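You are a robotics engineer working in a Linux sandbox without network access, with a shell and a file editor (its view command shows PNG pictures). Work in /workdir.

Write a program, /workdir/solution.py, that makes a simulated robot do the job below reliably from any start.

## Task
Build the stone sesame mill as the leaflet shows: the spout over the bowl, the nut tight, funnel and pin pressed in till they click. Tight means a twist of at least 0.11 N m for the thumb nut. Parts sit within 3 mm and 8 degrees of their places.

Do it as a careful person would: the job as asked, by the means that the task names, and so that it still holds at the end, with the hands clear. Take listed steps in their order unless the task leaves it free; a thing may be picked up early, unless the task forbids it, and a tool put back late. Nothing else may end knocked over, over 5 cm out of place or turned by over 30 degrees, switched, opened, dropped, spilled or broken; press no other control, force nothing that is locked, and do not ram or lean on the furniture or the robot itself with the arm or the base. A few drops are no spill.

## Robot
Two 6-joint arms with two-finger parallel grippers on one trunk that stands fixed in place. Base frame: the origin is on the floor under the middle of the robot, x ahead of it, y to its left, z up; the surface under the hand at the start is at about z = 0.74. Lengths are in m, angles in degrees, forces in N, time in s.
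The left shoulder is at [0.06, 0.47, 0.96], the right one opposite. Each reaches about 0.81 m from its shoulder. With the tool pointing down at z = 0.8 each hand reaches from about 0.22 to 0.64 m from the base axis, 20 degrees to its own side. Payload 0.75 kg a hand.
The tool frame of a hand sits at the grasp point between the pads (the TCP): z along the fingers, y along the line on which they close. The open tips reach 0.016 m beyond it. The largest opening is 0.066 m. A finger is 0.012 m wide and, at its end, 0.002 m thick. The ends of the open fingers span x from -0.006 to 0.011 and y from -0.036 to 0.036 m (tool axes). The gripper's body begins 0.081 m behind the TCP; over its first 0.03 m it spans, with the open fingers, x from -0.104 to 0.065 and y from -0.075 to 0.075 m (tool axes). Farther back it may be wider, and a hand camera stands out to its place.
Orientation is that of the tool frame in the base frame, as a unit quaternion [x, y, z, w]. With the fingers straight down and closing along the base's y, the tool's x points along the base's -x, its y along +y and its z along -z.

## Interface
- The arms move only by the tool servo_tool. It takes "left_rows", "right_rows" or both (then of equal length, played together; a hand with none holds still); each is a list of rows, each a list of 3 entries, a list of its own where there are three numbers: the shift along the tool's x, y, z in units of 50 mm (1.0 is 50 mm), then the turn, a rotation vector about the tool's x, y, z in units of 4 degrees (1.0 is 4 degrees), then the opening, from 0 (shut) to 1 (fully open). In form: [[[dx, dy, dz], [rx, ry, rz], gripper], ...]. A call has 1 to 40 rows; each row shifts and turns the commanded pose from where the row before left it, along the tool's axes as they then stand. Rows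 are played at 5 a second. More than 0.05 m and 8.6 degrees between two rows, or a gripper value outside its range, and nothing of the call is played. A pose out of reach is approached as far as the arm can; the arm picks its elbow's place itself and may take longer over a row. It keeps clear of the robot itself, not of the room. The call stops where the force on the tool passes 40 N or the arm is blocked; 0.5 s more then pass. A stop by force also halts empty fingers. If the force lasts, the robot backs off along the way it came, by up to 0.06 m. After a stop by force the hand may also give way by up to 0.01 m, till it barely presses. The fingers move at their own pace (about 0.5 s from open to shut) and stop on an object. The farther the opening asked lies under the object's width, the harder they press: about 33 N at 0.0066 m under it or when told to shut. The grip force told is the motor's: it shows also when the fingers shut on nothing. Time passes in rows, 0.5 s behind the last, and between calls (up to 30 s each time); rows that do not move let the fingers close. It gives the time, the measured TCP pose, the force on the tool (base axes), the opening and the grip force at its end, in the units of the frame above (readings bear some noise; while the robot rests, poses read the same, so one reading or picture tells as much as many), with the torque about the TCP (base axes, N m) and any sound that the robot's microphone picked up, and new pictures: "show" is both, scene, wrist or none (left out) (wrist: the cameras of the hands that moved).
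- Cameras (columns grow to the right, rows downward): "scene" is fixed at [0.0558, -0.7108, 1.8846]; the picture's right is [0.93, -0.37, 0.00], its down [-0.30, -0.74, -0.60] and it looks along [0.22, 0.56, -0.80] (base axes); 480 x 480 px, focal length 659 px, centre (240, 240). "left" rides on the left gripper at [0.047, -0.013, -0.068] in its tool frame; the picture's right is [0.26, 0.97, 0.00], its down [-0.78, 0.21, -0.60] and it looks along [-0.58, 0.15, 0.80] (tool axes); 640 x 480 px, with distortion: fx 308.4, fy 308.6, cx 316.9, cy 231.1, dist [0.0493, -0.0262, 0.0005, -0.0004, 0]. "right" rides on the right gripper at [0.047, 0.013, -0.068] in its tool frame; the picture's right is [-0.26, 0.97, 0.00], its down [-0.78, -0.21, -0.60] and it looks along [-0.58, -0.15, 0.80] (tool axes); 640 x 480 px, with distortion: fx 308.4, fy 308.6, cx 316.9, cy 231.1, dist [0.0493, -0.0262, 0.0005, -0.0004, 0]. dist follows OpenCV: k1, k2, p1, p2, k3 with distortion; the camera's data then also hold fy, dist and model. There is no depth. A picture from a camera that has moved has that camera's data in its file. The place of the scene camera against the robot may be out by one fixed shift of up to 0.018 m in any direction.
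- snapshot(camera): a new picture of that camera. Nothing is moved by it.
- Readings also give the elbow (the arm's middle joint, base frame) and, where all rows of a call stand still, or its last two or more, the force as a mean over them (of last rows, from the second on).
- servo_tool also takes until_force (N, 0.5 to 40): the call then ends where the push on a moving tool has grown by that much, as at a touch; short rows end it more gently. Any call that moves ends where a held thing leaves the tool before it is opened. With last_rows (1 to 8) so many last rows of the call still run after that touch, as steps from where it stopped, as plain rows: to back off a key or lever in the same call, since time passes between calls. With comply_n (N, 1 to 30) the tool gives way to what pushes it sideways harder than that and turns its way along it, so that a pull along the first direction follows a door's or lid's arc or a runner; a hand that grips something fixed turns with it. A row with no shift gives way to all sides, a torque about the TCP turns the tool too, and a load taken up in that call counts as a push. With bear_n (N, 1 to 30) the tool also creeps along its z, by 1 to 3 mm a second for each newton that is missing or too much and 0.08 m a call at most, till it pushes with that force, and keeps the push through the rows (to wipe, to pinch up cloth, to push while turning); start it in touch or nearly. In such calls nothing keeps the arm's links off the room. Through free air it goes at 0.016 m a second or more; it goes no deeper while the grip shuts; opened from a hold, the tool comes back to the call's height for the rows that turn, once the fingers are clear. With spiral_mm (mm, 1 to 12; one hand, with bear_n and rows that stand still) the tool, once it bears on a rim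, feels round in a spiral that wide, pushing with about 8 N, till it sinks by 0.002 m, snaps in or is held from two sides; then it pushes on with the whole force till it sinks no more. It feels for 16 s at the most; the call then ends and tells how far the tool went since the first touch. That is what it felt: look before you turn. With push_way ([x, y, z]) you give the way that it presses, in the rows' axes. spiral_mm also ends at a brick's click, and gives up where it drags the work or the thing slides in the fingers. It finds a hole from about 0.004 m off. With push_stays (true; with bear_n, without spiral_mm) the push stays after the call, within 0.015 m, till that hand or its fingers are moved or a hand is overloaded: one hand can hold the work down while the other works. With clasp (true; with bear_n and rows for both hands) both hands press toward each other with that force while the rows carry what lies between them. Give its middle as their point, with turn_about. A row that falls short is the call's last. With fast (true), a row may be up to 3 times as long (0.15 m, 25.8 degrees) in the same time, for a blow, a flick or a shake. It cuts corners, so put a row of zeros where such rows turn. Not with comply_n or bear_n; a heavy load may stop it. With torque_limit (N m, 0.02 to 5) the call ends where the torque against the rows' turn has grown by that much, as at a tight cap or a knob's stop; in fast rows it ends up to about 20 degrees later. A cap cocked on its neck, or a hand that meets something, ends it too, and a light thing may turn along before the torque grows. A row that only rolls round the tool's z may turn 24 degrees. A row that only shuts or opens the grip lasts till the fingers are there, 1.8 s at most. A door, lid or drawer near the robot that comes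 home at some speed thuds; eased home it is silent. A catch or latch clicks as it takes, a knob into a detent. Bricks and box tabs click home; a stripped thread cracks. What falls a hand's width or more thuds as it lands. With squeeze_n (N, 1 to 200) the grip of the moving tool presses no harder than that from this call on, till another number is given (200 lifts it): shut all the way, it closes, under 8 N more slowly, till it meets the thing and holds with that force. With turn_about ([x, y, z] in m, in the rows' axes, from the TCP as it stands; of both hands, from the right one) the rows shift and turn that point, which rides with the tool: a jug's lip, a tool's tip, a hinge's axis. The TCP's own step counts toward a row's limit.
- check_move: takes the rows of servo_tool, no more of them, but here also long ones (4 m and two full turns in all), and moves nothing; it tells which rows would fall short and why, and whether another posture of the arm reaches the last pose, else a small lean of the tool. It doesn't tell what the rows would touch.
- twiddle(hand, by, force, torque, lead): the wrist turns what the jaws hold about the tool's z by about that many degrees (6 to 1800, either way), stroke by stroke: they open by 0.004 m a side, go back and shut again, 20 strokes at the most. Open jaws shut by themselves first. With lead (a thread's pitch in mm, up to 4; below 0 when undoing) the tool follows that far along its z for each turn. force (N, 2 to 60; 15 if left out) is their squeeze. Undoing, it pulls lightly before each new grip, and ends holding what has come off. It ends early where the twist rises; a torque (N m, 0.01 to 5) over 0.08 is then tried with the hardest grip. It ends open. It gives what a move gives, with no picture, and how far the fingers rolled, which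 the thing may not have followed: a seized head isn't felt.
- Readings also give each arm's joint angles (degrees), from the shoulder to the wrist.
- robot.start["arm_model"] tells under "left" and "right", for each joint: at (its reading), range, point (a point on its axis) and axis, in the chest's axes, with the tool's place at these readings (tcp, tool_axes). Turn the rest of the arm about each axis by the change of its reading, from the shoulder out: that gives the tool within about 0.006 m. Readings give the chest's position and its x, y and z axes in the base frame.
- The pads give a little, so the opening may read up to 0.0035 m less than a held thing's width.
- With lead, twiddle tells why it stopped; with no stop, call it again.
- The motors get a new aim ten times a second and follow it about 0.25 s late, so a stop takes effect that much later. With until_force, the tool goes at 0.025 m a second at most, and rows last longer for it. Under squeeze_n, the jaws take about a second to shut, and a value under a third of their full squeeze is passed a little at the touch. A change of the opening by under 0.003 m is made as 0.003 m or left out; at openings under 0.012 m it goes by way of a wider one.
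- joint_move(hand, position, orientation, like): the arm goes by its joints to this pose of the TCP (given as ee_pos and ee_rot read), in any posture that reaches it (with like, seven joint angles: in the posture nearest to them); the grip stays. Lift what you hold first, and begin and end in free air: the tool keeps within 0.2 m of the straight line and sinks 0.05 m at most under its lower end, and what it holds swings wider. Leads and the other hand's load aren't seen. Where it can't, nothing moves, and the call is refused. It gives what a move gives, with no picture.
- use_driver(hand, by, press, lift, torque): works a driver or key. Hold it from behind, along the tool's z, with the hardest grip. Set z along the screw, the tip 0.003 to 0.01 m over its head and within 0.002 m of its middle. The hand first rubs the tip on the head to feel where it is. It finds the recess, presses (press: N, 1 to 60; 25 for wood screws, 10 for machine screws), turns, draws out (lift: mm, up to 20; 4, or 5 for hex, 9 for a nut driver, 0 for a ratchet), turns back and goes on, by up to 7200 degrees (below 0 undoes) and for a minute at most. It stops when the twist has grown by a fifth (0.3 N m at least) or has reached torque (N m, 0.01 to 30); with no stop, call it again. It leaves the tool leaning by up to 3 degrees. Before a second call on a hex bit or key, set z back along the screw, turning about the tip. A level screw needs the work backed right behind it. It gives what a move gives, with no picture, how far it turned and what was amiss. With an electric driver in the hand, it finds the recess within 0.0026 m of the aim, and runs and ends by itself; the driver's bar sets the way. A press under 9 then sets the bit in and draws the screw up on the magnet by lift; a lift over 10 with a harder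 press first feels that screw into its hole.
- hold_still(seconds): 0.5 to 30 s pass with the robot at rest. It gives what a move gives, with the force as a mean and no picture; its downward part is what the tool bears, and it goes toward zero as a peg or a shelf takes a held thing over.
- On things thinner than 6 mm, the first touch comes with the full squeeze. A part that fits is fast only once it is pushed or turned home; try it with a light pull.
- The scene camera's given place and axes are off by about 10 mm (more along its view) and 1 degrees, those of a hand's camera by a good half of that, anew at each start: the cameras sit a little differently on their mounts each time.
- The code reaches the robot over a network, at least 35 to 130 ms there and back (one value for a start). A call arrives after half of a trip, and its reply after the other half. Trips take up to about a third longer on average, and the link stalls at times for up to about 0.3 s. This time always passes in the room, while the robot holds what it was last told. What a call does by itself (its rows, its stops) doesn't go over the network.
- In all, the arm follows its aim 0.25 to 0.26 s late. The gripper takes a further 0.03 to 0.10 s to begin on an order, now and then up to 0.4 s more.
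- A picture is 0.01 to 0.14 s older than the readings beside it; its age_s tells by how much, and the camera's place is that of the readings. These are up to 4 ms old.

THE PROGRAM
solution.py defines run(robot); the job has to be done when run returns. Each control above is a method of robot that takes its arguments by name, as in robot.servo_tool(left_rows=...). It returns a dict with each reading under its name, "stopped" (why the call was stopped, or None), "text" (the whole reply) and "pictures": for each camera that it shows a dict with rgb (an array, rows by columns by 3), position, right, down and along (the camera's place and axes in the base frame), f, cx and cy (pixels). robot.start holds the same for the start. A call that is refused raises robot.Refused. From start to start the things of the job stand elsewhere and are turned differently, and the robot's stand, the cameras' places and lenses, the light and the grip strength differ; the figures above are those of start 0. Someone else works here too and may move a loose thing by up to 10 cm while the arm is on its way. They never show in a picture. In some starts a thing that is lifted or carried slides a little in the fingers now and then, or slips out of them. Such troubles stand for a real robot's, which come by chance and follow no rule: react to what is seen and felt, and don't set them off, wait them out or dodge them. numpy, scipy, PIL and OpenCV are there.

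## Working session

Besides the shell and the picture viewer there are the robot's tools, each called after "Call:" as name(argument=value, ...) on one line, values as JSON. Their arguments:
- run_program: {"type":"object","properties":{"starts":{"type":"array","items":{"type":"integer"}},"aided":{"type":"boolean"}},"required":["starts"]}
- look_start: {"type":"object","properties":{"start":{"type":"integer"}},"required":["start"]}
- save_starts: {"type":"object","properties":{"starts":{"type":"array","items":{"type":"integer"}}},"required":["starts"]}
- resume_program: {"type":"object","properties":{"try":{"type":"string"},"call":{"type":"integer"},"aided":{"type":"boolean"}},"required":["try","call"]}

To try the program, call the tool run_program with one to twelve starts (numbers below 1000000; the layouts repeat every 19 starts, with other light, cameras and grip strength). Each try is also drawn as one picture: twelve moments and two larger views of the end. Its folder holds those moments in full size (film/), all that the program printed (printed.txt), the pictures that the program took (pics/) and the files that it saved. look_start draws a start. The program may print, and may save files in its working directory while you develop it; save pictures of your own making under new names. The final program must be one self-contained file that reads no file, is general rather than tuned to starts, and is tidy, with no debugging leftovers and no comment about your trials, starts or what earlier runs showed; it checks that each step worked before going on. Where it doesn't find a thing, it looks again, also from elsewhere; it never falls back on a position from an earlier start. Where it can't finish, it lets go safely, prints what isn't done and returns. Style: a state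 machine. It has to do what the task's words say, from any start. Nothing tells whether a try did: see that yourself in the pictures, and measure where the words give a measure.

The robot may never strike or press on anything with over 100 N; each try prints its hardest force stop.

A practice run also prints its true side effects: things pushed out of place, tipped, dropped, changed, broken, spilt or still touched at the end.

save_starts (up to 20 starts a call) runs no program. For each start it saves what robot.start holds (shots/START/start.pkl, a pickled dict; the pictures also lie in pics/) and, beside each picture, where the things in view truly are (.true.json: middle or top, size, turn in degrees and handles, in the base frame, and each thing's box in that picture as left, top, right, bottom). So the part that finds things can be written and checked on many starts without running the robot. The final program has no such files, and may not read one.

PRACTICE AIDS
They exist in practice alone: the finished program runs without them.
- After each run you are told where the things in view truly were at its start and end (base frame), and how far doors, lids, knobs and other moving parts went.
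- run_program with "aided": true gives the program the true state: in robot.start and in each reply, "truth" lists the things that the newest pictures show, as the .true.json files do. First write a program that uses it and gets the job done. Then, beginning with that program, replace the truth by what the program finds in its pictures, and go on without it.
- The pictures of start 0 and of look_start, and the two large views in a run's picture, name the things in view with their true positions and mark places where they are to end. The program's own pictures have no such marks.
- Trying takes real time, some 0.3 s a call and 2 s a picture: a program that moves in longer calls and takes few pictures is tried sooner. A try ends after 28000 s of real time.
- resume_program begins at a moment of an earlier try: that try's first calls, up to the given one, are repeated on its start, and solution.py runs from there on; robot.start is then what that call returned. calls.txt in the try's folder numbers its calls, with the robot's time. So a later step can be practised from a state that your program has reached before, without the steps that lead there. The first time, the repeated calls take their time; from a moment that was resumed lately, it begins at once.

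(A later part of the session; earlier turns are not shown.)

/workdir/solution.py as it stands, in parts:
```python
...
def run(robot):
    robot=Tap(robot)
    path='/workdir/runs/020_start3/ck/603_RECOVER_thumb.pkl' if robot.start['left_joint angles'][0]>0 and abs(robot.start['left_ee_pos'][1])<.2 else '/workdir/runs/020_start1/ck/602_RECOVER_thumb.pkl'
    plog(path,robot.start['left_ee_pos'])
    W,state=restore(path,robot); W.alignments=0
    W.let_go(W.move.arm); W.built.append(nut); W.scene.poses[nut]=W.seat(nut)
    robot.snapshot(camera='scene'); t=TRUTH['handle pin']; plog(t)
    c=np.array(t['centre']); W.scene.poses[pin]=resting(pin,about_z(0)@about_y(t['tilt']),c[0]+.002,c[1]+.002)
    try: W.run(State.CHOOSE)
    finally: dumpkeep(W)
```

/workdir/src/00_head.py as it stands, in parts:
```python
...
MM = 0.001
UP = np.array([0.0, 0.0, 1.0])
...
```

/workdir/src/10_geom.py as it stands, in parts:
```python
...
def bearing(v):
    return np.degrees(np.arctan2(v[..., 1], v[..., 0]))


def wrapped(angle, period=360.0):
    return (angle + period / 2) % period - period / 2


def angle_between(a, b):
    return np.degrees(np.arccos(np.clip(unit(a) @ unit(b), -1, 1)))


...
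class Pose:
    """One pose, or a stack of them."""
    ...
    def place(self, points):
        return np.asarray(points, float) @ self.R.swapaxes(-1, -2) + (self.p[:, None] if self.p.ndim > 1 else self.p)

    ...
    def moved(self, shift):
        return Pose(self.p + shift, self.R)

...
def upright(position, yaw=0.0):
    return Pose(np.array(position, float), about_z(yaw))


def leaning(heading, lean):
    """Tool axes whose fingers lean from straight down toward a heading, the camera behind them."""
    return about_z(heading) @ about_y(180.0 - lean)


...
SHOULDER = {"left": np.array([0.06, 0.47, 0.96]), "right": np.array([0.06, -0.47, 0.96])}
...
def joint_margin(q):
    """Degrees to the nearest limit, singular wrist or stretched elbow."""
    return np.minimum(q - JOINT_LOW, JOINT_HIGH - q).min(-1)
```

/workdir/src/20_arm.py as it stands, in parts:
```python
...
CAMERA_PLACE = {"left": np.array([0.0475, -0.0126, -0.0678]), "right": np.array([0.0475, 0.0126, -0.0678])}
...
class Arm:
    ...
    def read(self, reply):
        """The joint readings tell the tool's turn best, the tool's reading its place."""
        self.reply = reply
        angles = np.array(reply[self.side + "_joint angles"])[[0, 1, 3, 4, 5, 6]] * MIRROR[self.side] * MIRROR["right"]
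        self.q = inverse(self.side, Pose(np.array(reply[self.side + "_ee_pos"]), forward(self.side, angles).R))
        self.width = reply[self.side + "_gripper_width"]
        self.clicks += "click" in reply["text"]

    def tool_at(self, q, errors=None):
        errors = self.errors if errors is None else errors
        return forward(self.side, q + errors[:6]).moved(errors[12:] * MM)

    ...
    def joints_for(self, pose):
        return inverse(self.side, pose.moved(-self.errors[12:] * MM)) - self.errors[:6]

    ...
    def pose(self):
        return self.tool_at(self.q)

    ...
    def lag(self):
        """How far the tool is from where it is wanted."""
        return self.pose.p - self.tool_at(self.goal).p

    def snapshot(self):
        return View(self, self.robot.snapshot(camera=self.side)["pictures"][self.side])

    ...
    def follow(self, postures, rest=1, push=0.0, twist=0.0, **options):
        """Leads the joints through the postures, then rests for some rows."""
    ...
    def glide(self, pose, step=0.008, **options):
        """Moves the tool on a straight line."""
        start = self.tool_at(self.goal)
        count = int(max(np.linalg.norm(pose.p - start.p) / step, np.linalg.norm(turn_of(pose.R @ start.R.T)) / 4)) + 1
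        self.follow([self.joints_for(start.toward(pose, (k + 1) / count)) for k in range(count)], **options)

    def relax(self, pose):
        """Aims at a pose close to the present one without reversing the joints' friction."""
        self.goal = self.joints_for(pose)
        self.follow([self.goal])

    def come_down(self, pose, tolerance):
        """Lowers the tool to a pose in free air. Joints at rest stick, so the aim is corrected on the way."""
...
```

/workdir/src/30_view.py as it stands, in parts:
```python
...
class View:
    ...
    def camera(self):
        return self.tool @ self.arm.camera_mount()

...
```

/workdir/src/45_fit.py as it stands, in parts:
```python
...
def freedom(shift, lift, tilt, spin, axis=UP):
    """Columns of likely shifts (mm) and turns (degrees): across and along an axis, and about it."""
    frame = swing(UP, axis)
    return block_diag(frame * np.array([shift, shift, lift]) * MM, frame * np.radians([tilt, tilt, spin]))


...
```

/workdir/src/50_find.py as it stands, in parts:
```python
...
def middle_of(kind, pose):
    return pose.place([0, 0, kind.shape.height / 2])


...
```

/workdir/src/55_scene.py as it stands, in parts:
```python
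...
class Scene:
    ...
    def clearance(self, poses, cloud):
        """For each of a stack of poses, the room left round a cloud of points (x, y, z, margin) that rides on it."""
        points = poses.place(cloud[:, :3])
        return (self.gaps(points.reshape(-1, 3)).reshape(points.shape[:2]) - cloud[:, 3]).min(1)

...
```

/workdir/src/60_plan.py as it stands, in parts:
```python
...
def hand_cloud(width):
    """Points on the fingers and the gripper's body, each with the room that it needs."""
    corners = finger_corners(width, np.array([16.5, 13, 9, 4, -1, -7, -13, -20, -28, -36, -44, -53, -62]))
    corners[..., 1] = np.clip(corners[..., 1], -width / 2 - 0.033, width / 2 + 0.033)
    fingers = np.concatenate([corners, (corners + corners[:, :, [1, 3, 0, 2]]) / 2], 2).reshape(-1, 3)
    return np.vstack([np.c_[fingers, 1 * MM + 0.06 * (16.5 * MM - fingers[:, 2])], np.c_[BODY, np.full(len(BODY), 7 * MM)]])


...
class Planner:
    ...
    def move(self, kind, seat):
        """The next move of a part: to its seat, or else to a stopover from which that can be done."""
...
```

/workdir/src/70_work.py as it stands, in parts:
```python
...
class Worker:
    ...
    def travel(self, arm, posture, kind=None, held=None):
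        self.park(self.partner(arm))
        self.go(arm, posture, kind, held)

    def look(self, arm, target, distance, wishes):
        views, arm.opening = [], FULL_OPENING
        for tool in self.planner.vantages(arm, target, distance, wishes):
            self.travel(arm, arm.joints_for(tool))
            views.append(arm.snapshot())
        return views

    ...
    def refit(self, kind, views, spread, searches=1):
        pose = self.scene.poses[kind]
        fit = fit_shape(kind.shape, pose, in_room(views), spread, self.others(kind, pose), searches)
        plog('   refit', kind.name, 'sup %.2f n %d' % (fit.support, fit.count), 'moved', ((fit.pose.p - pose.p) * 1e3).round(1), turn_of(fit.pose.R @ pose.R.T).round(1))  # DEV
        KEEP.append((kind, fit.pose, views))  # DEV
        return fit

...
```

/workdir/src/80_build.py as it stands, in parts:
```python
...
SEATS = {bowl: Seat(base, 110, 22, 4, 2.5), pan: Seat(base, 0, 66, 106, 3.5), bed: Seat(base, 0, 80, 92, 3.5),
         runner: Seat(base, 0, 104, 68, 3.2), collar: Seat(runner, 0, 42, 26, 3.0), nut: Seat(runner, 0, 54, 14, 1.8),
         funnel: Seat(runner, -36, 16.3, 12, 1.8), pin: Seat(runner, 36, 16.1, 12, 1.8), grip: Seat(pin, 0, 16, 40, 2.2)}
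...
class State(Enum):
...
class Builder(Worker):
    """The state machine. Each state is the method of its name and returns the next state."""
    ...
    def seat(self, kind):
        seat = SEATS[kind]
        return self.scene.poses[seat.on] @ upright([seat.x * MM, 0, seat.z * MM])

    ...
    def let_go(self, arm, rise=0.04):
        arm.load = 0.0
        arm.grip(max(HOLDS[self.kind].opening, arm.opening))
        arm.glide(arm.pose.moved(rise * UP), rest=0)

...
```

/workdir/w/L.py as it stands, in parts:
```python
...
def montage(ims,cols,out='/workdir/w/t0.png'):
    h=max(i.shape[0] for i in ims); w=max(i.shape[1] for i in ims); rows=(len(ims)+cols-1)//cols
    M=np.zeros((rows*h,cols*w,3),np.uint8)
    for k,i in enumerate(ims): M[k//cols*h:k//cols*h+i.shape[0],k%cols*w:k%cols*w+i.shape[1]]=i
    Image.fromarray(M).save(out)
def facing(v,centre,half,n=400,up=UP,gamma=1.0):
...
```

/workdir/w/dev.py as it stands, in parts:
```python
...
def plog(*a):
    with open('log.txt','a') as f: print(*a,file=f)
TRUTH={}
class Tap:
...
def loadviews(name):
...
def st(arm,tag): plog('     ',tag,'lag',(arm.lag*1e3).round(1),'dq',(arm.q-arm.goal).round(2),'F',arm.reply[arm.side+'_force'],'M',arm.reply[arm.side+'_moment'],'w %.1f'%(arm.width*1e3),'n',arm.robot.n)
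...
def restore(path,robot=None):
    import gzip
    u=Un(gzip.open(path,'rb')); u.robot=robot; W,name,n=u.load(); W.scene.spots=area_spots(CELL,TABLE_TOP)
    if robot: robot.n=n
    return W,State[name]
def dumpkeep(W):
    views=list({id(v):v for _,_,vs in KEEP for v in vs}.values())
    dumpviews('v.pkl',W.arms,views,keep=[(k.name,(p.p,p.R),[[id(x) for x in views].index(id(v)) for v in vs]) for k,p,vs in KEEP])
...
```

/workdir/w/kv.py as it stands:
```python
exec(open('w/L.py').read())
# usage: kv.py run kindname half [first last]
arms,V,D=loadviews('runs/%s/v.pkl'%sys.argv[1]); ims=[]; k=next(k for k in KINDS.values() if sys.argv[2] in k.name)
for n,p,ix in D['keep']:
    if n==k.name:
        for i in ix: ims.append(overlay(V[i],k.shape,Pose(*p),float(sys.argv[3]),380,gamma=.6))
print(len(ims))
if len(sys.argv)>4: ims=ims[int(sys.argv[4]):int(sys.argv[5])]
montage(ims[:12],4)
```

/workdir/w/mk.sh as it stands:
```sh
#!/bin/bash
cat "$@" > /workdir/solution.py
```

```bash
cd /workdir; grep -v "down \|refit" runs/023_start3/log.txt | cut -c1-230
```

```text
/workdir/runs/020_start3/ck/603_RECOVER_thumb.pkl [0.4186, 0.0356, 0.9209]
{'name': 'handle pin', 'centre': [0.376, -0.29, 0.756], 'size': [0.018, 0.018, 0.056], 'yaw': -120.0, 'tilt': 96, 'foot_top_z': [0.74, 0.771]}
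CHOOSE thumb nut n 606 t 960
LOCATE funnel n 606 t 960
   inspect funnel right sup 0.43 moved [-0.2 -0.7 -0.1] tilt 70 yaw -45.0 hover -0.3 [ 0.268  -0.0966  0.7543] [0.27, -0.096, 0.752] 47.0
PLAN funnel n 611 t 967
   move 5.2 right True lean 60 [-6.3  0.  45.1]
AIM funnel n 611 t 968
PICK funnel n 615 t 973
      shut lag [ 0.8 -0.4 -0.1] dq [-0.12 -0.07  0.18  0.07 -0.31 -0.01] F [3.8, 5.0, 6.9] M [-0.28, 0.28, 0.19] w 33.1 n 623
   in hand sup 0.78/0.79 [36.6 -0.2 29.1] moved [ 0.4  0.  -0.4] [-0.   1.4  0. ] wide [ 0.4 -0.  -0.3] [-0.   1.9  0.1] w 33.1
CARRY funnel n 625 t 983
      over lag [-0.6 -0.6 -1.8] dq [ 0.07 -0.2   0.69  0.4  -0.51 -0.74] F [-5.2, -5.6, 2.9] M [-0.09, 0.02, 0.22] w 33.1 n 627
   in hand sup 0.79/0.79 [36.6 -0.2 29.1] moved [ 0.4  0.  -0.3] [-0.   1.2  0. ] wide [ 0.5  0.1 -0.3] [-0.   1.6  0.1] w 33.1
ENTER funnel n 629 t 992
      probe 0 0 h 0.5 lag [-0.8 -0.2 -3.4] dq [ 0.03  0.36 -0.4  -1.12  0.34  0.07] F [2.1, 1.9, 4.3] M [-0.01, 0.05, 0.3] w 33.1 n 632
PRESS funnel n 632 t 997
      push 4 h 0.1 lag [-0.4 -0.2  0.7] dq [ 0.02 -0.07 -0.35 -1.21  0.28  0.33] F [0.3, 0.6, 11.4] M [0.13, 0.25, 0.07] w 33.1 n 633
      push 7 h -0.2 lag [-0.5 -0.2  0.7] dq [ 0.18 -0.21 -0.48 -2.38 -0.05  0.67] F [1.8, 0.4, 14.0] M [0.26, 0.4, 0.06] w 33.1 n 634
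      push 10 h -15.5 lag [ -1.7  -4.1 -14. ] dq [ 0.22  0.58 -0.39 -5.   -0.17 -0.2 ] F [5.9, 5.9, 10.8] M [-0.05, 0.2, 0.06] w 28.4 n 635
      push 14 h -16.1 lag [-1.7 -3.6  0.6] dq [ 0.34 -0.91 -0.68 -6.99 -0.11  1.61] F [-2.7, -3.4, 28.7] M [-0.44, 0.21, 0.06] w 28.1 n 636
      push 18 h -17.3 lag [-2.8 -3.  -0. ] dq [ 0.58 -0.98 -0.71 -7.79 -0.42  0.16] F [-3.9, -4.1, 32.6] M [-0.15, 0.4, -0.06] w 28.4 n 637
      push 22 h -17.7 lag [-2.8 -2.7  0.8] dq [ 0.72 -1.11 -1.03 -9.15 -0.54  1.45] F [-3.1, -1.2, 38.2] M [0.24, 0.62, -0.17] w 28.4 n 638
   call 639 servo_tool ['stopped in row 2 (right hand): the force on the tool passed its limit at 52 N (the readings are from after the stop); the commanded pose is now the measured one']
TROUBLE the right arm was stopped: stopped in row 2 (right hand): the force on the tool passed its limit at 52 N (the readings are from after the stop); the commanded pose is now the measured one
RECOVER funnel n 639 t 1008
```

```bash
cd /workdir; grep "down \|refit" runs/023_start3/log.txt | tail -12 | cut -c1-200; ls runs/023_start3/film | tail -5; python3 w/kv.py 023_start3 funnel 0.04
```

```text
   refit runner stone sup 0.43 n 247 moved [-0.1 -0.2 -0.1] [-0.1  0.   0.3]
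   refit base sup 0.62 n 51 moved [-0.3  0.4 -0.1] [ 0.  -0.  -0.6]
   refit funnel sup 0.80 n 129 moved [0.5 0.2 0.1] [ 0.4  0.4 -0.3]
   refit funnel sup 0.46 n 338 moved [0.4 0.1 0.2] [ 0.2  0.2 -0.5]
      down 14 lag [ 0.3 -0.3 -0. ] dq [-0.06  0.01 -0.02 -0.    0.05 -0.09] F [0.6, 1.4, 4.0] M [-0.25, 0.19, 0.11] w 43.9 n 620
      down 0 lag [ 0.7 -0.3  0.8] dq [-0.09 -0.1  -0.02 -0.04  0.11  0.22] F [1.3, 1.7, 3.0] M [-0.25, 0.18, 0.15] w 43.9 n 621
   refit funnel sup 0.48 n 430 moved [0.3 0.1 0.1] [ 0.   0.  -0.4]
   refit base sup 0.62 n 51 moved [-0.4  0.5  0.1] [ 0.  -0.  -0.6]
      down 14 lag [-0.5 -0.4 -0.8] dq [ 0.06 -0.13  0.3  -0.09 -0.24  0.15] F [1.1, 0.2, 4.3] M [-0.14, 0.03, 0.32] w 33.1 n 630
      down 0 lag [-0.4  0.3 -0.9] dq [ 0.07  0.06  0.02 -0.06 -0.1   0.27] F [0.9, -0.4, 4.2] M [-0.05, 0.04, 0.35] w 33.1 n 631
07_1314s.png
08_1387s.png
09_1542s.png
10_1583s.png
11_1646s.png
12
```

View /workdir/runs/023_start3/film.png

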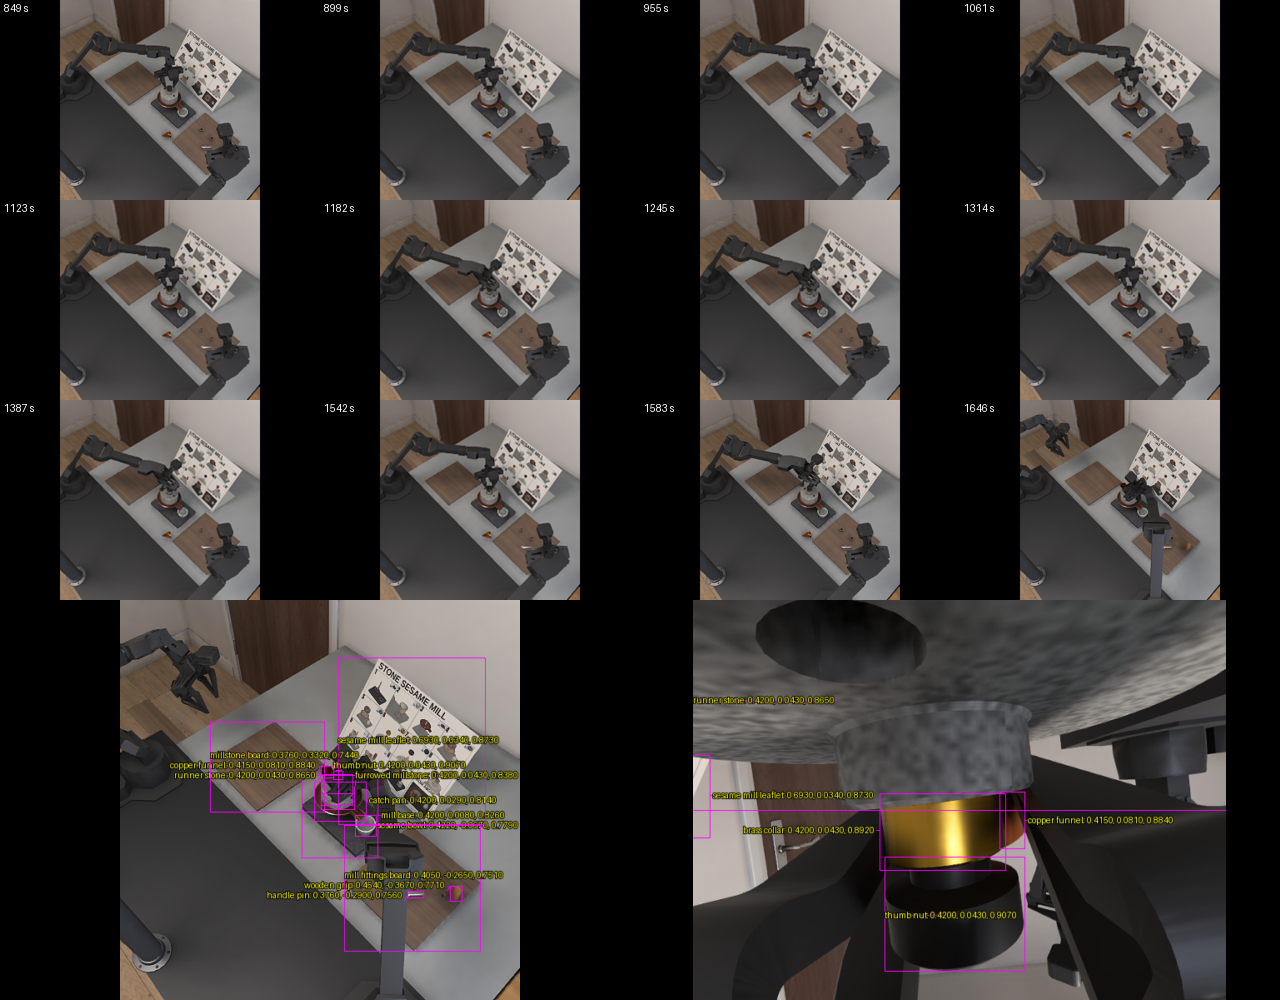

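```bash
cd /workdir; cat > w/e8.py <<'EOF'
def tr(W,name='copper funnel'):
    W.robot.snapshot(camera='left'); W.robot.snapshot(camera='right'); t=TRUTH[name]; return '%s tilt %s %s'%(t['centre'],t['tilt'],t['foot_top_z'])
def xpress(self):
    arm=self.move.arm; plog(tr(self))
    return State.RELEASE
def xverify(W):
    plog(tr(W)); arm=W.arms[0]; seat=W.seat(funnel); W.scene.poses[funnel]=seat
    views=W.look(arm,middle_of(funnel,seat),.12,[(-35,40),(35,40),(0,0)])
    fit=W.refit(funnel,views,freedom(1.5,3,2,1),2); W.refit(runner,views,freedom(1.5,3,1,1),2)
    top=fit.pose.place([0,0,.0437]); R=leaning(bearing(top-SHOULDER['left']),10)
    tool=lambda h: Pose(top+h*UP-R@[.003,0,.0165],R)
    arm.opening=0; W.travel(arm,arm.joints_for(tool(.04))); plog(arm.goal); arm.come_down(tool(.004),1.5*MM)
    for h in range(0,-30,-3):
        arm.glide(tool(h*MM)); st(arm,'h %d'%h)
        if arm.lag[2]>4*MM: break
    plog(tr(W)); c=arm.clicks
    for push in (2,4,6,8,10,12,15,18,21,24):
        arm.relax(arm.tool_at(arm.goal).moved((arm.lag[2]-1*MM)*UP)) if push==2 else None
        arm.follow([arm.goal],push=push,rest=2); st(arm,'push %d'%push); plog(tr(W))
        if arm.clicks>c: break
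    arm.glide(tool(.04)); plog(tr(W))
    views=W.look(arm,middle_of(funnel,seat),.12,[(-35,40),(35,40),(0,0)])
    fit=W.refit(funnel,views,freedom(1.5,3,2,1),2); W.refit(runner,views,freedom(1.5,3,1,1),2)
Builder.press=xpress; Builder.verify=xverify
def run(robot):
    robot=Tap(robot)
    W,state=restore('/workdir/runs/020_start3/ck/603_RECOVER_thumb.pkl',robot); W.alignments=0
    W.let_go(W.move.arm); W.built.append(nut); W.scene.poses[nut]=W.seat(nut)
    try: W.run(State.CHOOSE)
    finally: dumpkeep(W)
EOF
w/mk.sh src/*.py w/dev.py w/e8.py
```

```text
(no output)
```

Call:
resume_program(try="020_start3", call=603, aided=true)

```text
start 3: the program ran to its end; ended at 1711 s after 98 calls; force stops 0; side effects: none; picture: runs/024_start3/film.png
truly, at the start (base frame, m): mill base middle [0.42, 0.008, 0.826], turned -89.0 degrees; sesame bowl middle [0.26, 0.041, 0.757], turned -34.0 degrees; catch pan middle [0.325, 0.344, 0.756], turned -91.0 degrees; furrowed millstone middle [0.533, 0.381, 0.764], turned -166.0 degrees; runner stone middle [0.491, 0.231, 0.769], turned 93.0 degrees; brass collar middle [0.484, -0.178, 0.754], turned 14.0 degrees; wooden grip middle [0.454, -0.367, 0.771], turned 6.0 degrees; thumb nut middle [0.272, -0.042, 0.748], turned 12.0 degrees; copper funnel middle [0.27, -0.095, 0.752], turned 47.0 degrees; handle pin middle [0.379, -0.287, 0.756], turned -44.0 degrees; mill fittings board middle [0.405, -0.265, 0.751], turned -90.0 degrees; millstone board middle [0.376, 0.332, 0.744], turned -91.0 degrees; sesame mill leaflet middle [0.693, 0.034, 0.873], turned -96.0 degrees
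truly, at the end (base frame, m): mill base middle [0.42, 0.008, 0.826], turned -89.0 degrees; sesame bowl middle [0.422, -0.067, 0.779], turned 62.0 degrees; catch pan middle [0.42, 0.029, 0.814], turned -90.0 degrees; furrowed millstone middle [0.42, 0.043, 0.838], turned 92.0 degrees; runner stone middle [0.42, 0.043, 0.865], turned 94.0 degrees; brass collar middle [0.42, 0.043, 0.892], turned -25.0 degrees; wooden grip middle [0.454, -0.367, 0.771], turned 6.0 degrees; thumb nut middle [0.42, 0.043, 0.907], turned -11.0 degrees; copper funnel middle [0.417, 0.079, 0.882], turned -176.0 degrees; handle pin middle [0.376, -0.29, 0.756], turned -120.0 degrees; sesame mill leaflet middle [0.693, 0.034, 0.873], turned -96.0 degrees; millstone board middle [0.376, 0.332, 0.744], turned -91.0 degrees; mill fittings board middle [0.405, -0.265, 0.751], turned -90.0 degrees
```

```bash
cd /workdir; sed -n '/^ENTER/,$p' runs/024_start3/log.txt | cut -c1-200; python3 w/kv.py 024_start3 funnel 0.04 -6 99
```

```text
ENTER funnel n 628 t 38
      down 14 lag [-0.  -0.4  0.6] dq [-0.02 -0.14  0.22  0.25 -0.09 -0.29] F [0.8, -0.3, 3.8] M [-0.04, 0.08, 0.34] w 33.1 n 629
      down 0 lag [-0.   0.4 -0.4] dq [ 0.02  0.16 -0.32 -0.39  0.16  0.26] F [1.4, -0.3, 4.1] M [-0.1, 0.08, 0.31] w 33.1 n 630
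      probe 0 0 h 0.5 lag [-0.9 -0.3 -3.4] dq [ 0.07  0.25 -0.13 -0.74  0.08 -0.35] F [1.9, 0.5, 3.5] M [-0.03, 0.03, 0.33] w 33.1 n 631
PRESS funnel n 631 t 43
[0.417, 0.079, 0.882] tilt 1 [0.86, 0.905]
RELEASE funnel n 633 t 45
      eased lag [-0.   0.6  0.4] dq [-0.01  0.13 -0.22  0.12  0.22 -0.17] F [0.4, -0.3, 5.4] M [-0.16, 0.0, 0.16] w 33.1 n 634
VERIFY funnel n 636 t 48
[0.418, 0.08, 0.882] tilt 0 [0.86, 0.904]
   refit funnel sup 0.50 n 257 moved [0.2 0.9 0.3] [1.  0.3 0. ]
   refit runner stone sup 0.47 n 255 moved [ 0.4  0.1 -0.3] [-0.6 -0.4  0.1]
[-48.5836  39.6516  57.7013   1.377   71.002    2.1758]
      down 14 lag [-1.4 -0.6  2.3] dq [-0.13 -0.29  0.06 -0.07  0.08  0.01] F [1.6, -1.3, 4.6] M [0.29, 0.12, -0.01] w 0.0 n 647
      down 0 lag [-1.  -0.9  2.2] dq [-0.12 -0.27  0.05 -0.08 -0.04  0.02] F [0.2, -0.6, 4.7] M [0.28, 0.14, 0.03] w 0.0 n 648
      down 14 lag [ 0.5 -0.2  0.5] dq [ 0.09  0.04 -0.16 -0.18  0.06  0.13] F [1.8, -1.9, 4.0] M [0.16, 0.29, 0.01] w 0.0 n 650
      down 0 lag [ 0.7 -0.1  0.5] dq [ 0.12  0.11 -0.29 -0.18  0.23  0.05] F [1.6, -1.8, 4.5] M [0.13, 0.29, 0.01] w 0.0 n 651
      h 0 lag [0.4 0.1 0.6] dq [ 0.11  0.03 -0.19 -0.18  0.2  -0.05] F [0.9, -0.8, 4.1] M [0.24, 0.27, 0.0] w 0.0 n 652
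      h -3 lag [0.3 0.4 0.3] dq [ 0.12 -0.01 -0.06 -0.19  0.11 -0.03] F [1.5, -0.9, 4.6] M [0.16, 0.31, 0.03] w 0.0 n 653
      h -6 lag [0.4 0.3 0.1] dq [ 0.11  0.1  -0.2  -0.18  0.24 -0.05] F [0.9, -1.4, 4.9] M [0.17, 0.27, 0.03] w 0.0 n 654
      h -9 lag [ 0.2  0.7 -0.5] dq [ 0.13  0.05  0.   -0.19  0.09 -0.03] F [2.9, -1.9, 5.0] M [0.17, 0.29, 0.04] w 0.0 n 655
      h -12 lag [0.4 0.1 0.4] dq [ 0.1   0.05 -0.18 -0.18  0.17 -0.06] F [0.0, -0.4, 5.2] M [0.16, 0.31, 0.01] w 0.0 n 656
      h -15 lag [0.1 0.7 0.6] dq [ 0.12 -0.09  0.02 -0.19  0.11 -0.04] F [0.7, -0.7, 4.4] M [0.15, 0.27, 0.0] w 0.0 n 657
      h -18 lag [0.7 0.1 1.9] dq [ 0.09 -0.06 -0.27 -0.08  0.28 -0.07] F [3.8, -4.2, 8.1] M [0.22, 0.37, 0.01] w 0.0 n 658
      h -21 lag [ 0.9 -0.   4.8] dq [ 0.09 -0.33 -0.35 -0.08  0.43 -0.07] F [3.6, -3.7, 14.0] M [0.31, 0.44, 0.02] w 0.0 n 659
[0.418, 0.08, 0.882] tilt 0 [0.86, 0.904]
      push 2 lag [0.9 0.1 1.1] dq [ 0.1  -0.13  0.03 -0.08 -0.16 -0.06] F [-1.6, 2.6, 7.0] M [-0.12, 0.05, 0.01] w 0.0 n 663
[0.418, 0.08, 0.882] tilt 0 [0.86, 0.904]
      push 4 lag [0.9 0.1 1. ] dq [ 0.1  -0.12  0.04 -0.08 -0.17 -0.06] F [1.5, -0.6, 9.7] M [0.08, 0.13, 0.0] w 0.0 n 666
[0.418, 0.08, 0.882] tilt 0 [0.86, 0.904]
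      push 6 lag [0.8 0.1 1. ] dq [ 0.09 -0.07 -0.06 -0.08 -0.02 -0.07] F [4.1, -3.7, 13.0] M [0.13, 0.15, -0.01] w 0.0 n 669
[0.418, 0.08, 0.882] tilt 0 [0.86, 0.904]
      push 8 lag [0.8 0.1 0.9] dq [ 0.09 -0.06 -0.05 -0.08 -0.04 -0.07] F [1.5, -0.7, 12.5] M [-0.03, -0.05, -0.01] w 0.0 n 672
[0.418, 0.08, 0.882] tilt 0 [0.86, 0.904]
      push 10 lag [0.6 0.3 0.9] dq [ 0.09 -0.12  0.04 -0.08 -0.08 -0.07] F [5.7, -4.7, 16.1] M [0.17, 0.07, -0.02] w 0.0 n 675
[0.418, 0.08, 0.882] tilt 1 [0.86, 0.904]
      push 12 lag [0.4 0.3 0.8] dq [ 0.11 -0.14  0.1  -0.18 -0.11 -0.05] F [7.9, -9.0, 19.6] M [0.32, 0.24, -0.02] w 0.0 n 678
[0.417, 0.08, 0.882] tilt 1 [0.859, 0.904]
      push 15 lag [0.  0.7 0.8] dq [ 0.22 -0.06 -0.07 -0.48  0.27 -0.04] F [0.2, -0.1, 18.9] M [-0.07, -0.1, 0.01] w 0.0 n 681
[0.417, 0.08, 0.882] tilt 4 [0.859, 0.906]
      push 18 lag [-0.4  1.2  1. ] dq [ 0.22 -0.07 -0.12 -0.49  0.53 -0.13] F [1.7, -1.7, 22.6] M [-0.22, 0.02, 0.01] w 0.0 n 684
[0.416, 0.081, 0.883] tilt 6 [0.858, 0.907]
      push 21 lag [-0.5  1.2  0.9] dq [ 0.21 -0.08 -0.09 -0.48  0.51 -0.24] F [5.2, -4.7, 27.5] M [-0.04, 0.12, 0.03] w 0.0 n 687
[0.416, 0.081, 0.883] tilt 7 [0.858, 0.907]
      push 24 lag [-0.5  1.1  0.7] dq [ 0.21 -0.05 -0.09 -0.48  0.49 -0.05] F [9.9, -10.3, 32.9] M [0.15, 0.17, 0.03] w 0.0 n 690
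[0.416, 0.081, 0.882] tilt 7 [0.858, 0.907]
[0.417, 0.079, 0.882] tilt 0 [0.86, 0.904]
   refit funnel sup 0.46 n 256 moved [-0.8  0.1  0.5] [ 0.5  0.4 -0. ]
   refit runner stone sup 0.46 n 244 moved [ 0.5 -0.6 -0.2] [-0.8 -0.4  0.4]
18
```

```bash
cd /workdir; cat > w/t.py <<'EOF'
exec(open('w/L.py').read())
arms,V,D=loadviews('runs/024_start3/v.pkl')
n,p,ix=[k for k in D['keep'] if k[0]=='funnel'][-1]; P=Pose(*p); n,r,_=[k for k in D['keep'] if k[0]=='runner stone'][-1]; Rr=Pose(*r)
ims=[facing(V[i],P.place([0,0,.022]),.03,420,gamma=.7)[0] for i in ix]
n,r,ix=[k for k in D['keep'] if k[0]=='runner stone'][0]; Rr=Pose(*r)
ims+=[facing(V[i],Rr.place([0,0,.028]),.055,420,gamma=.7)[0] for i in ix]
ims+=[facing(V[-1],Rr.place([0,0,.028]),.055,420,gamma=.7)[0]]
montage(ims,3)
EOF
python3 w/t.py; ls w/*.png pics | head -50
```

```text
w/scenes_a.png
w/scenes_b.png
w/scenes_c.png
w/t.png
w/t0.png
w/t1.png
w/t6.png

pics:
```

View /workdir/w/t0.png

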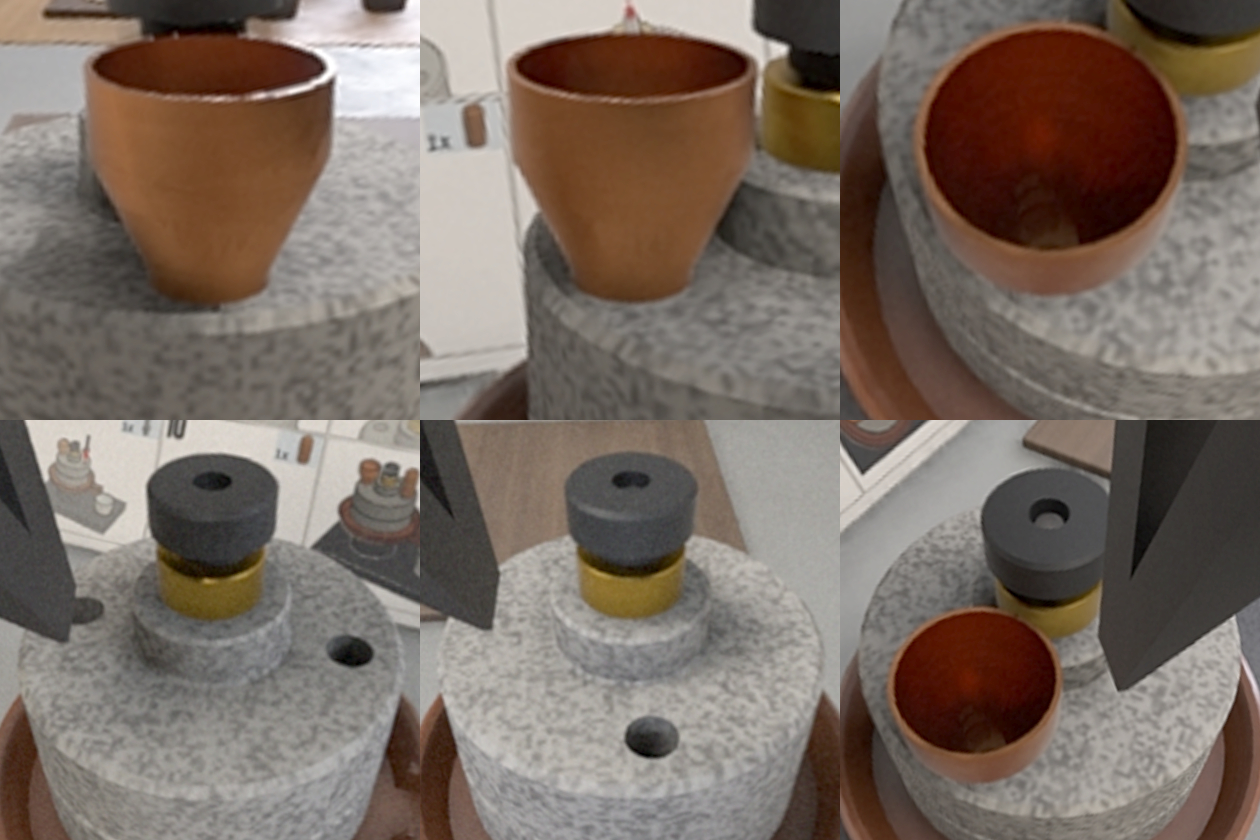

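```bash
cd /workdir; cat > w/t.py <<'EOF'
exec(open('w/L.py').read())
ims=[]
for run,yaw in (('020_start3',93),('020_start1',-86)):
    arms,V,D=loadviews('runs/%s/v.pkl'%run)
    K=[k for k in D['keep'] if k[0]=='runner stone']
    n,p,ix=K[3]; P=Pose(*p)
    if abs(wrapped(bearing(P.R[:,0])-yaw))>90: P=P@upright([0,0,0],180)
    for x in (36,-36):
        for i in ix:
            im=facing(V[i],P.place([x*MM,0,.028]),.013,260,gamma=.6)[0].copy(); cv2.putText(im,str(x),(5,20),0,.7,(255,0,0),2); ims.append(im)
        ims+=[np.zeros_like(im)]*(-len(ims)%4)
montage(ims,4)
EOF
python3 w/t.py
```

```text
(no output)
```

View /workdir/w/t0.png

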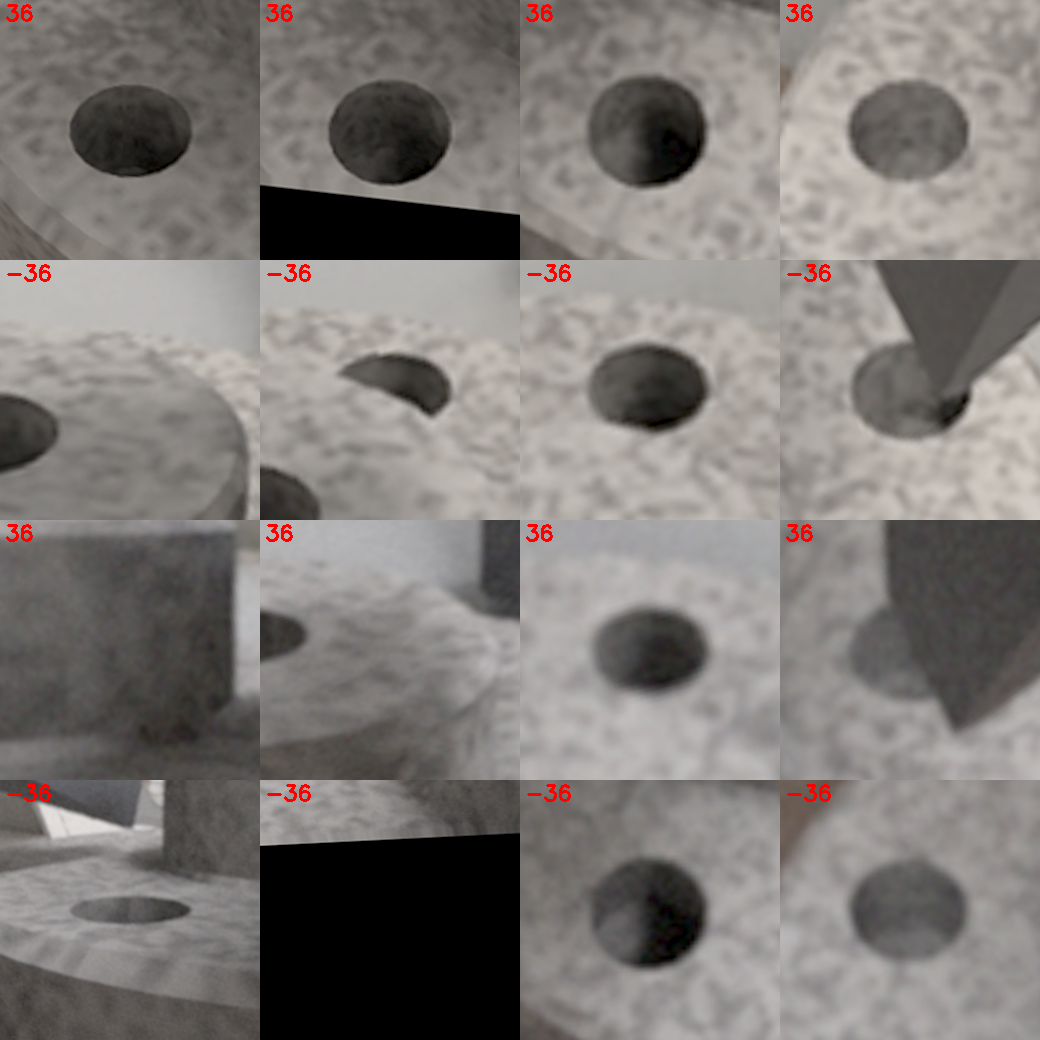

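```bash
cd /workdir; python3 - <<'EOF'
s=open('w/e8.py').read()
s=s.replace("    try: W.run(State.CHOOSE)","""    SEATS[funnel]=replace(SEATS[funnel],x=36)
    arm=W.arms[0]; Rn=W.scene.poses[runner]; vs=[]
    for x in (36,-36):
        h=Rn.place([x*MM,0,.028])
        for hd,d in ((0,.135),(30,.15)):
            R=leaning(bearing(h-SHOULDER['left'])+hd,-5); t=Pose(h+d*UP-R@CAMERA_PLACE['left']-R[:,0]*[1,1,0]*-0.02,R); q=arm.joints_for(t); plog(q,W.scene.clearance(Pose(t.p[None],t.R[None]),hand_cloud(.066)))
            if joint_margin(q)>0: arm.opening=.066; W.travel(arm,q); vs.append(arm.snapshot())
    W.refit(runner,vs,freedom(1,1,.2,2))
    try: W.run(State.CHOOSE)""")
s=s.replace("arm=self.move.arm; plog(tr(self))","arm=self.move.arm; plog(tr(self)); arm.follow([arm.goal],push=5); st(arm,'5N'); plog(tr(self))")
s=s.replace("leaning(bearing(top-SHOULDER['left']),10)","leaning(bearing(top-SHOULDER['left']),12)")
open('w/e8.py','w').write(s)
EOF
w/mk.sh src/*.py w/dev.py w/e8.py
```

```text
(no output)
```

Call:
resume_program(try="020_start3", call=603, aided=true)

```text
start 3: the program ran to its end; ended at 1716 s after 104 calls; force stops 0; side effects: none; picture: runs/025_start3/film.png
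truly, at the start (base frame, m): mill base middle [0.42, 0.008, 0.826], turned -89.0 degrees; sesame bowl middle [0.26, 0.041, 0.757], turned -34.0 degrees; catch pan middle [0.325, 0.344, 0.756], turned -91.0 degrees; furrowed millstone middle [0.533, 0.381, 0.764], turned -166.0 degrees; runner stone middle [0.491, 0.231, 0.769], turned 93.0 degrees; brass collar middle [0.484, -0.178, 0.754], turned 14.0 degrees; wooden grip middle [0.454, -0.367, 0.771], turned 6.0 degrees; thumb nut middle [0.272, -0.042, 0.748], turned 12.0 degrees; copper funnel middle [0.27, -0.095, 0.752], turned 47.0 degrees; handle pin middle [0.379, -0.287, 0.756], turned -44.0 degrees; mill fittings board middle [0.405, -0.265, 0.751], turned -90.0 degrees; millstone board middle [0.376, 0.332, 0.744], turned -91.0 degrees; sesame mill leaflet middle [0.693, 0.034, 0.873], turned -96.0 degrees
truly, at the end (base frame, m): mill base middle [0.42, 0.008, 0.826], turned -89.0 degrees; sesame bowl middle [0.422, -0.067, 0.779], turned 62.0 degrees; catch pan middle [0.42, 0.029, 0.814], turned -90.0 degrees; furrowed millstone middle [0.42, 0.043, 0.838], turned 90.0 degrees; runner stone middle [0.42, 0.043, 0.865], turned 93.0 degrees; brass collar middle [0.42, 0.043, 0.892], turned -27.0 degrees; wooden grip middle [0.454, -0.367, 0.771], turned 6.0 degrees; thumb nut middle [0.42, 0.043, 0.907], turned -11.0 degrees; copper funnel middle [0.421, 0.007, 0.883], turned 143.0 degrees; handle pin middle [0.376, -0.29, 0.756], turned -120.0 degrees; sesame mill leaflet middle [0.693, 0.034, 0.873], turned -96.0 degrees; mill fittings board middle [0.405, -0.265, 0.751], turned -90.0 degrees; millstone board middle [0.376, 0.332, 0.744], turned -91.0 degrees
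```

```bash
cd /workdir; head -6 runs/025_start3/log.txt | cut -c1-150; sed -n '/^ENTER/,$p' runs/025_start3/log.txt | grep -v "down " | sed 's/dq \[[^]]*\]//' | cut -c1-170
```

```text
[-51.8465  74.5366  -0.0958   1.4922 108.9129   3.3597] [0.0431]
[-50.1626  72.9826  -0.0958  -1.0711 109.9019 -25.8126] [0.0252]
[-47.3126  60.8132  24.5534   1.4974  97.987    3.4633] [0.0037]
[-45.4504  56.8482  29.1024  -0.899   96.8612 -24.9477] [0.0185]
   refit runner stone sup 0.56 n 220 moved [ 0.6 -0.4 -0.1] [-0.1 -0.  -0. ]
CHOOSE thumb nut n 609 t 10
ENTER funnel n 631 t 44
      probe 0 0 h 1.9 lag [-1.2 -0.6 -2.1]  F [0.6, 2.1, 5.0] M [-0.3, 0.12, 0.06] w 33.1 n 634
PRESS funnel n 634 t 48
[0.421, 0.007, 0.883] tilt 1 [0.861, 0.906]
      5N lag [-1.2 -1.  -2.6]  F [-1.4, -1.3, 6.6] M [0.23, -0.34, -0.01] w 33.1 n 637
[0.421, 0.007, 0.883] tilt 1 [0.861, 0.905]
RELEASE funnel n 639 t 53
      eased lag [-0.8 -0.2  1.4]  F [-1.9, -2.5, 4.9] M [-0.19, 0.25, -0.02] w 33.1 n 640
VERIFY funnel n 642 t 57
[0.422, 0.008, 0.883] tilt 0 [0.861, 0.905]
   refit funnel sup 0.44 n 205 moved [-0.3  0.4  1.6] [-0.1  0.7  0. ]
   refit runner stone sup 0.51 n 331 moved [ 0.5  0.  -0.2] [ 0.1  0.1 -0.7]
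[-52.9712  52.6397  35.2239   1.3773  78.4912   2.1699]
      h 0 lag [-1.1 -0.1  0.9]  F [-1.7, 1.5, 3.4] M [0.28, 0.04, 0.04] w 0.0 n 658
      h -3 lag [-0.7 -0.5  1.5]  F [-0.1, -0.5, 4.2] M [0.31, 0.07, 0.0] w 0.0 n 659
      h -6 lag [-0.5 -0.6  2.6]  F [0.4, -1.7, 4.7] M [0.32, 0.08, 0.02] w 0.0 n 660
      h -9 lag [-0.7 -0.3  1.2]  F [-0.1, 0.1, 4.1] M [0.32, 0.11, 0.01] w 0.0 n 661
      h -12 lag [-0.6 -0.3  2.1]  F [0.5, -1.5, 4.2] M [0.29, 0.1, 0.0] w 0.0 n 662
      h -15 lag [-0.9 -0.   0.3]  F [2.7, -3.1, 5.1] M [0.29, 0.12, -0.01] w 0.0 n 663
      h -18 lag [-0.2 -0.8  2.6]  F [3.8, -4.7, 6.9] M [0.32, 0.2, 0.0] w 0.0 n 664
      h -21 lag [ 0.5 -1.5  5.2]  F [5.6, -7.8, 10.2] M [0.41, 0.22, -0.04] w 0.0 n 665
[0.422, 0.007, 0.883] tilt 0 [0.861, 0.905]
      push 2 lag [ 0.5 -1.1  1. ]  F [5.4, -7.5, 8.9] M [0.01, 0.09, 0.01] w 0.0 n 669
[0.422, 0.007, 0.883] tilt 0 [0.861, 0.905]
      push 4 lag [ 0.4 -1.   0.9]  F [3.2, -5.0, 9.5] M [0.07, 0.01, 0.01] w 0.0 n 672
[0.422, 0.007, 0.883] tilt 1 [0.861, 0.905]
      push 6 lag [-0.7 -0.4  0.3]  F [7.2, -11.6, 13.6] M [0.38, 0.25, -0.01] w 0.0 n 675
[0.421, 0.008, 0.883] tilt 3 [0.86, 0.906]
      push 8 lag [-1.1 -0.2  0.2]  F [3.2, -5.5, 13.6] M [0.22, 0.33, -0.01] w 0.0 n 678
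[0.421, 0.008, 0.883] tilt 4 [0.86, 0.906]
      push 10 lag [-1.2 -0.3  0.2]  F [1.7, -2.9, 12.7] M [0.06, -0.12, -0.06] w 0.0 n 681
[0.42, 0.008, 0.883] tilt 5 [0.86, 0.906]
      push 12 lag [-1.2 -0.   0.2]  F [7.1, -9.1, 16.3] M [0.3, 0.41, -0.04] w 0.0 n 684
[0.42, 0.008, 0.883] tilt 5 [0.859, 0.906]
      push 15 lag [-1.3  0.1  0.1]  F [-1.5, 3.0, 16.2] M [0.06, 0.02, -0.07] w 0.0 n 687
[0.42, 0.008, 0.883] tilt 6 [0.859, 0.906]
      push 18 lag [-1.3 -0.  -0.1]  F [13.9, -17.0, 24.2] M [0.65, 0.39, -0.07] w 0.0 n 690
[0.42, 0.008, 0.883] tilt 6 [0.859, 0.906]
      push 21 lag [-1.4  0.1 -0.2]  F [13.0, -16.5, 26.5] M [0.65, 0.24, -0.13] w 0.0 n 693
[0.42, 0.008, 0.883] tilt 6 [0.859, 0.907]
      push 24 lag [-1.6  0.  -0.2]  F [2.9, -3.0, 24.3] M [0.27, -0.01, -0.15] w 0.0 n 696
[0.42, 0.008, 0.883] tilt 6 [0.859, 0.907]
[0.421, 0.007, 0.883] tilt 0 [0.861, 0.905]
   refit funnel sup 0.46 n 209 moved [-0.9  0.4  1.6] [1.2 0.5 0. ]
   refit runner stone sup 0.45 n 334 moved [ 0.4 -0.2 -0.1] [-0.1  0.5 -0.6]
```

```bash
cd /workdir; cat > w/t.py <<'EOF'
exec(open('w/L.py').read())
ims=[]
arms,V,D=loadviews('runs/025_start3/v.pkl')
K=[k for k in D['keep'] if k[0]=='runner stone']
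n,p,ix=K[0]; P=Pose(*p)
for i in ix:
    im=cv2.resize(V[i].rgb,(560,420)); ims.append(im)
    for x in (36,-36):
        h=P.place([x*MM,0,.028]); im=facing(V[i],h,.011,420,gamma=.5,up=np.array([1.,0,0]))[0].copy(); cv2.putText(im,'%d %.0f'%(x,angle_between(V[i].camera.p-h,UP)),(5,20),0,.7,(255,0,0),2); ims.append(im)
montage(ims,3)
EOF
python3 w/t.py
```

```text
(no output)
```

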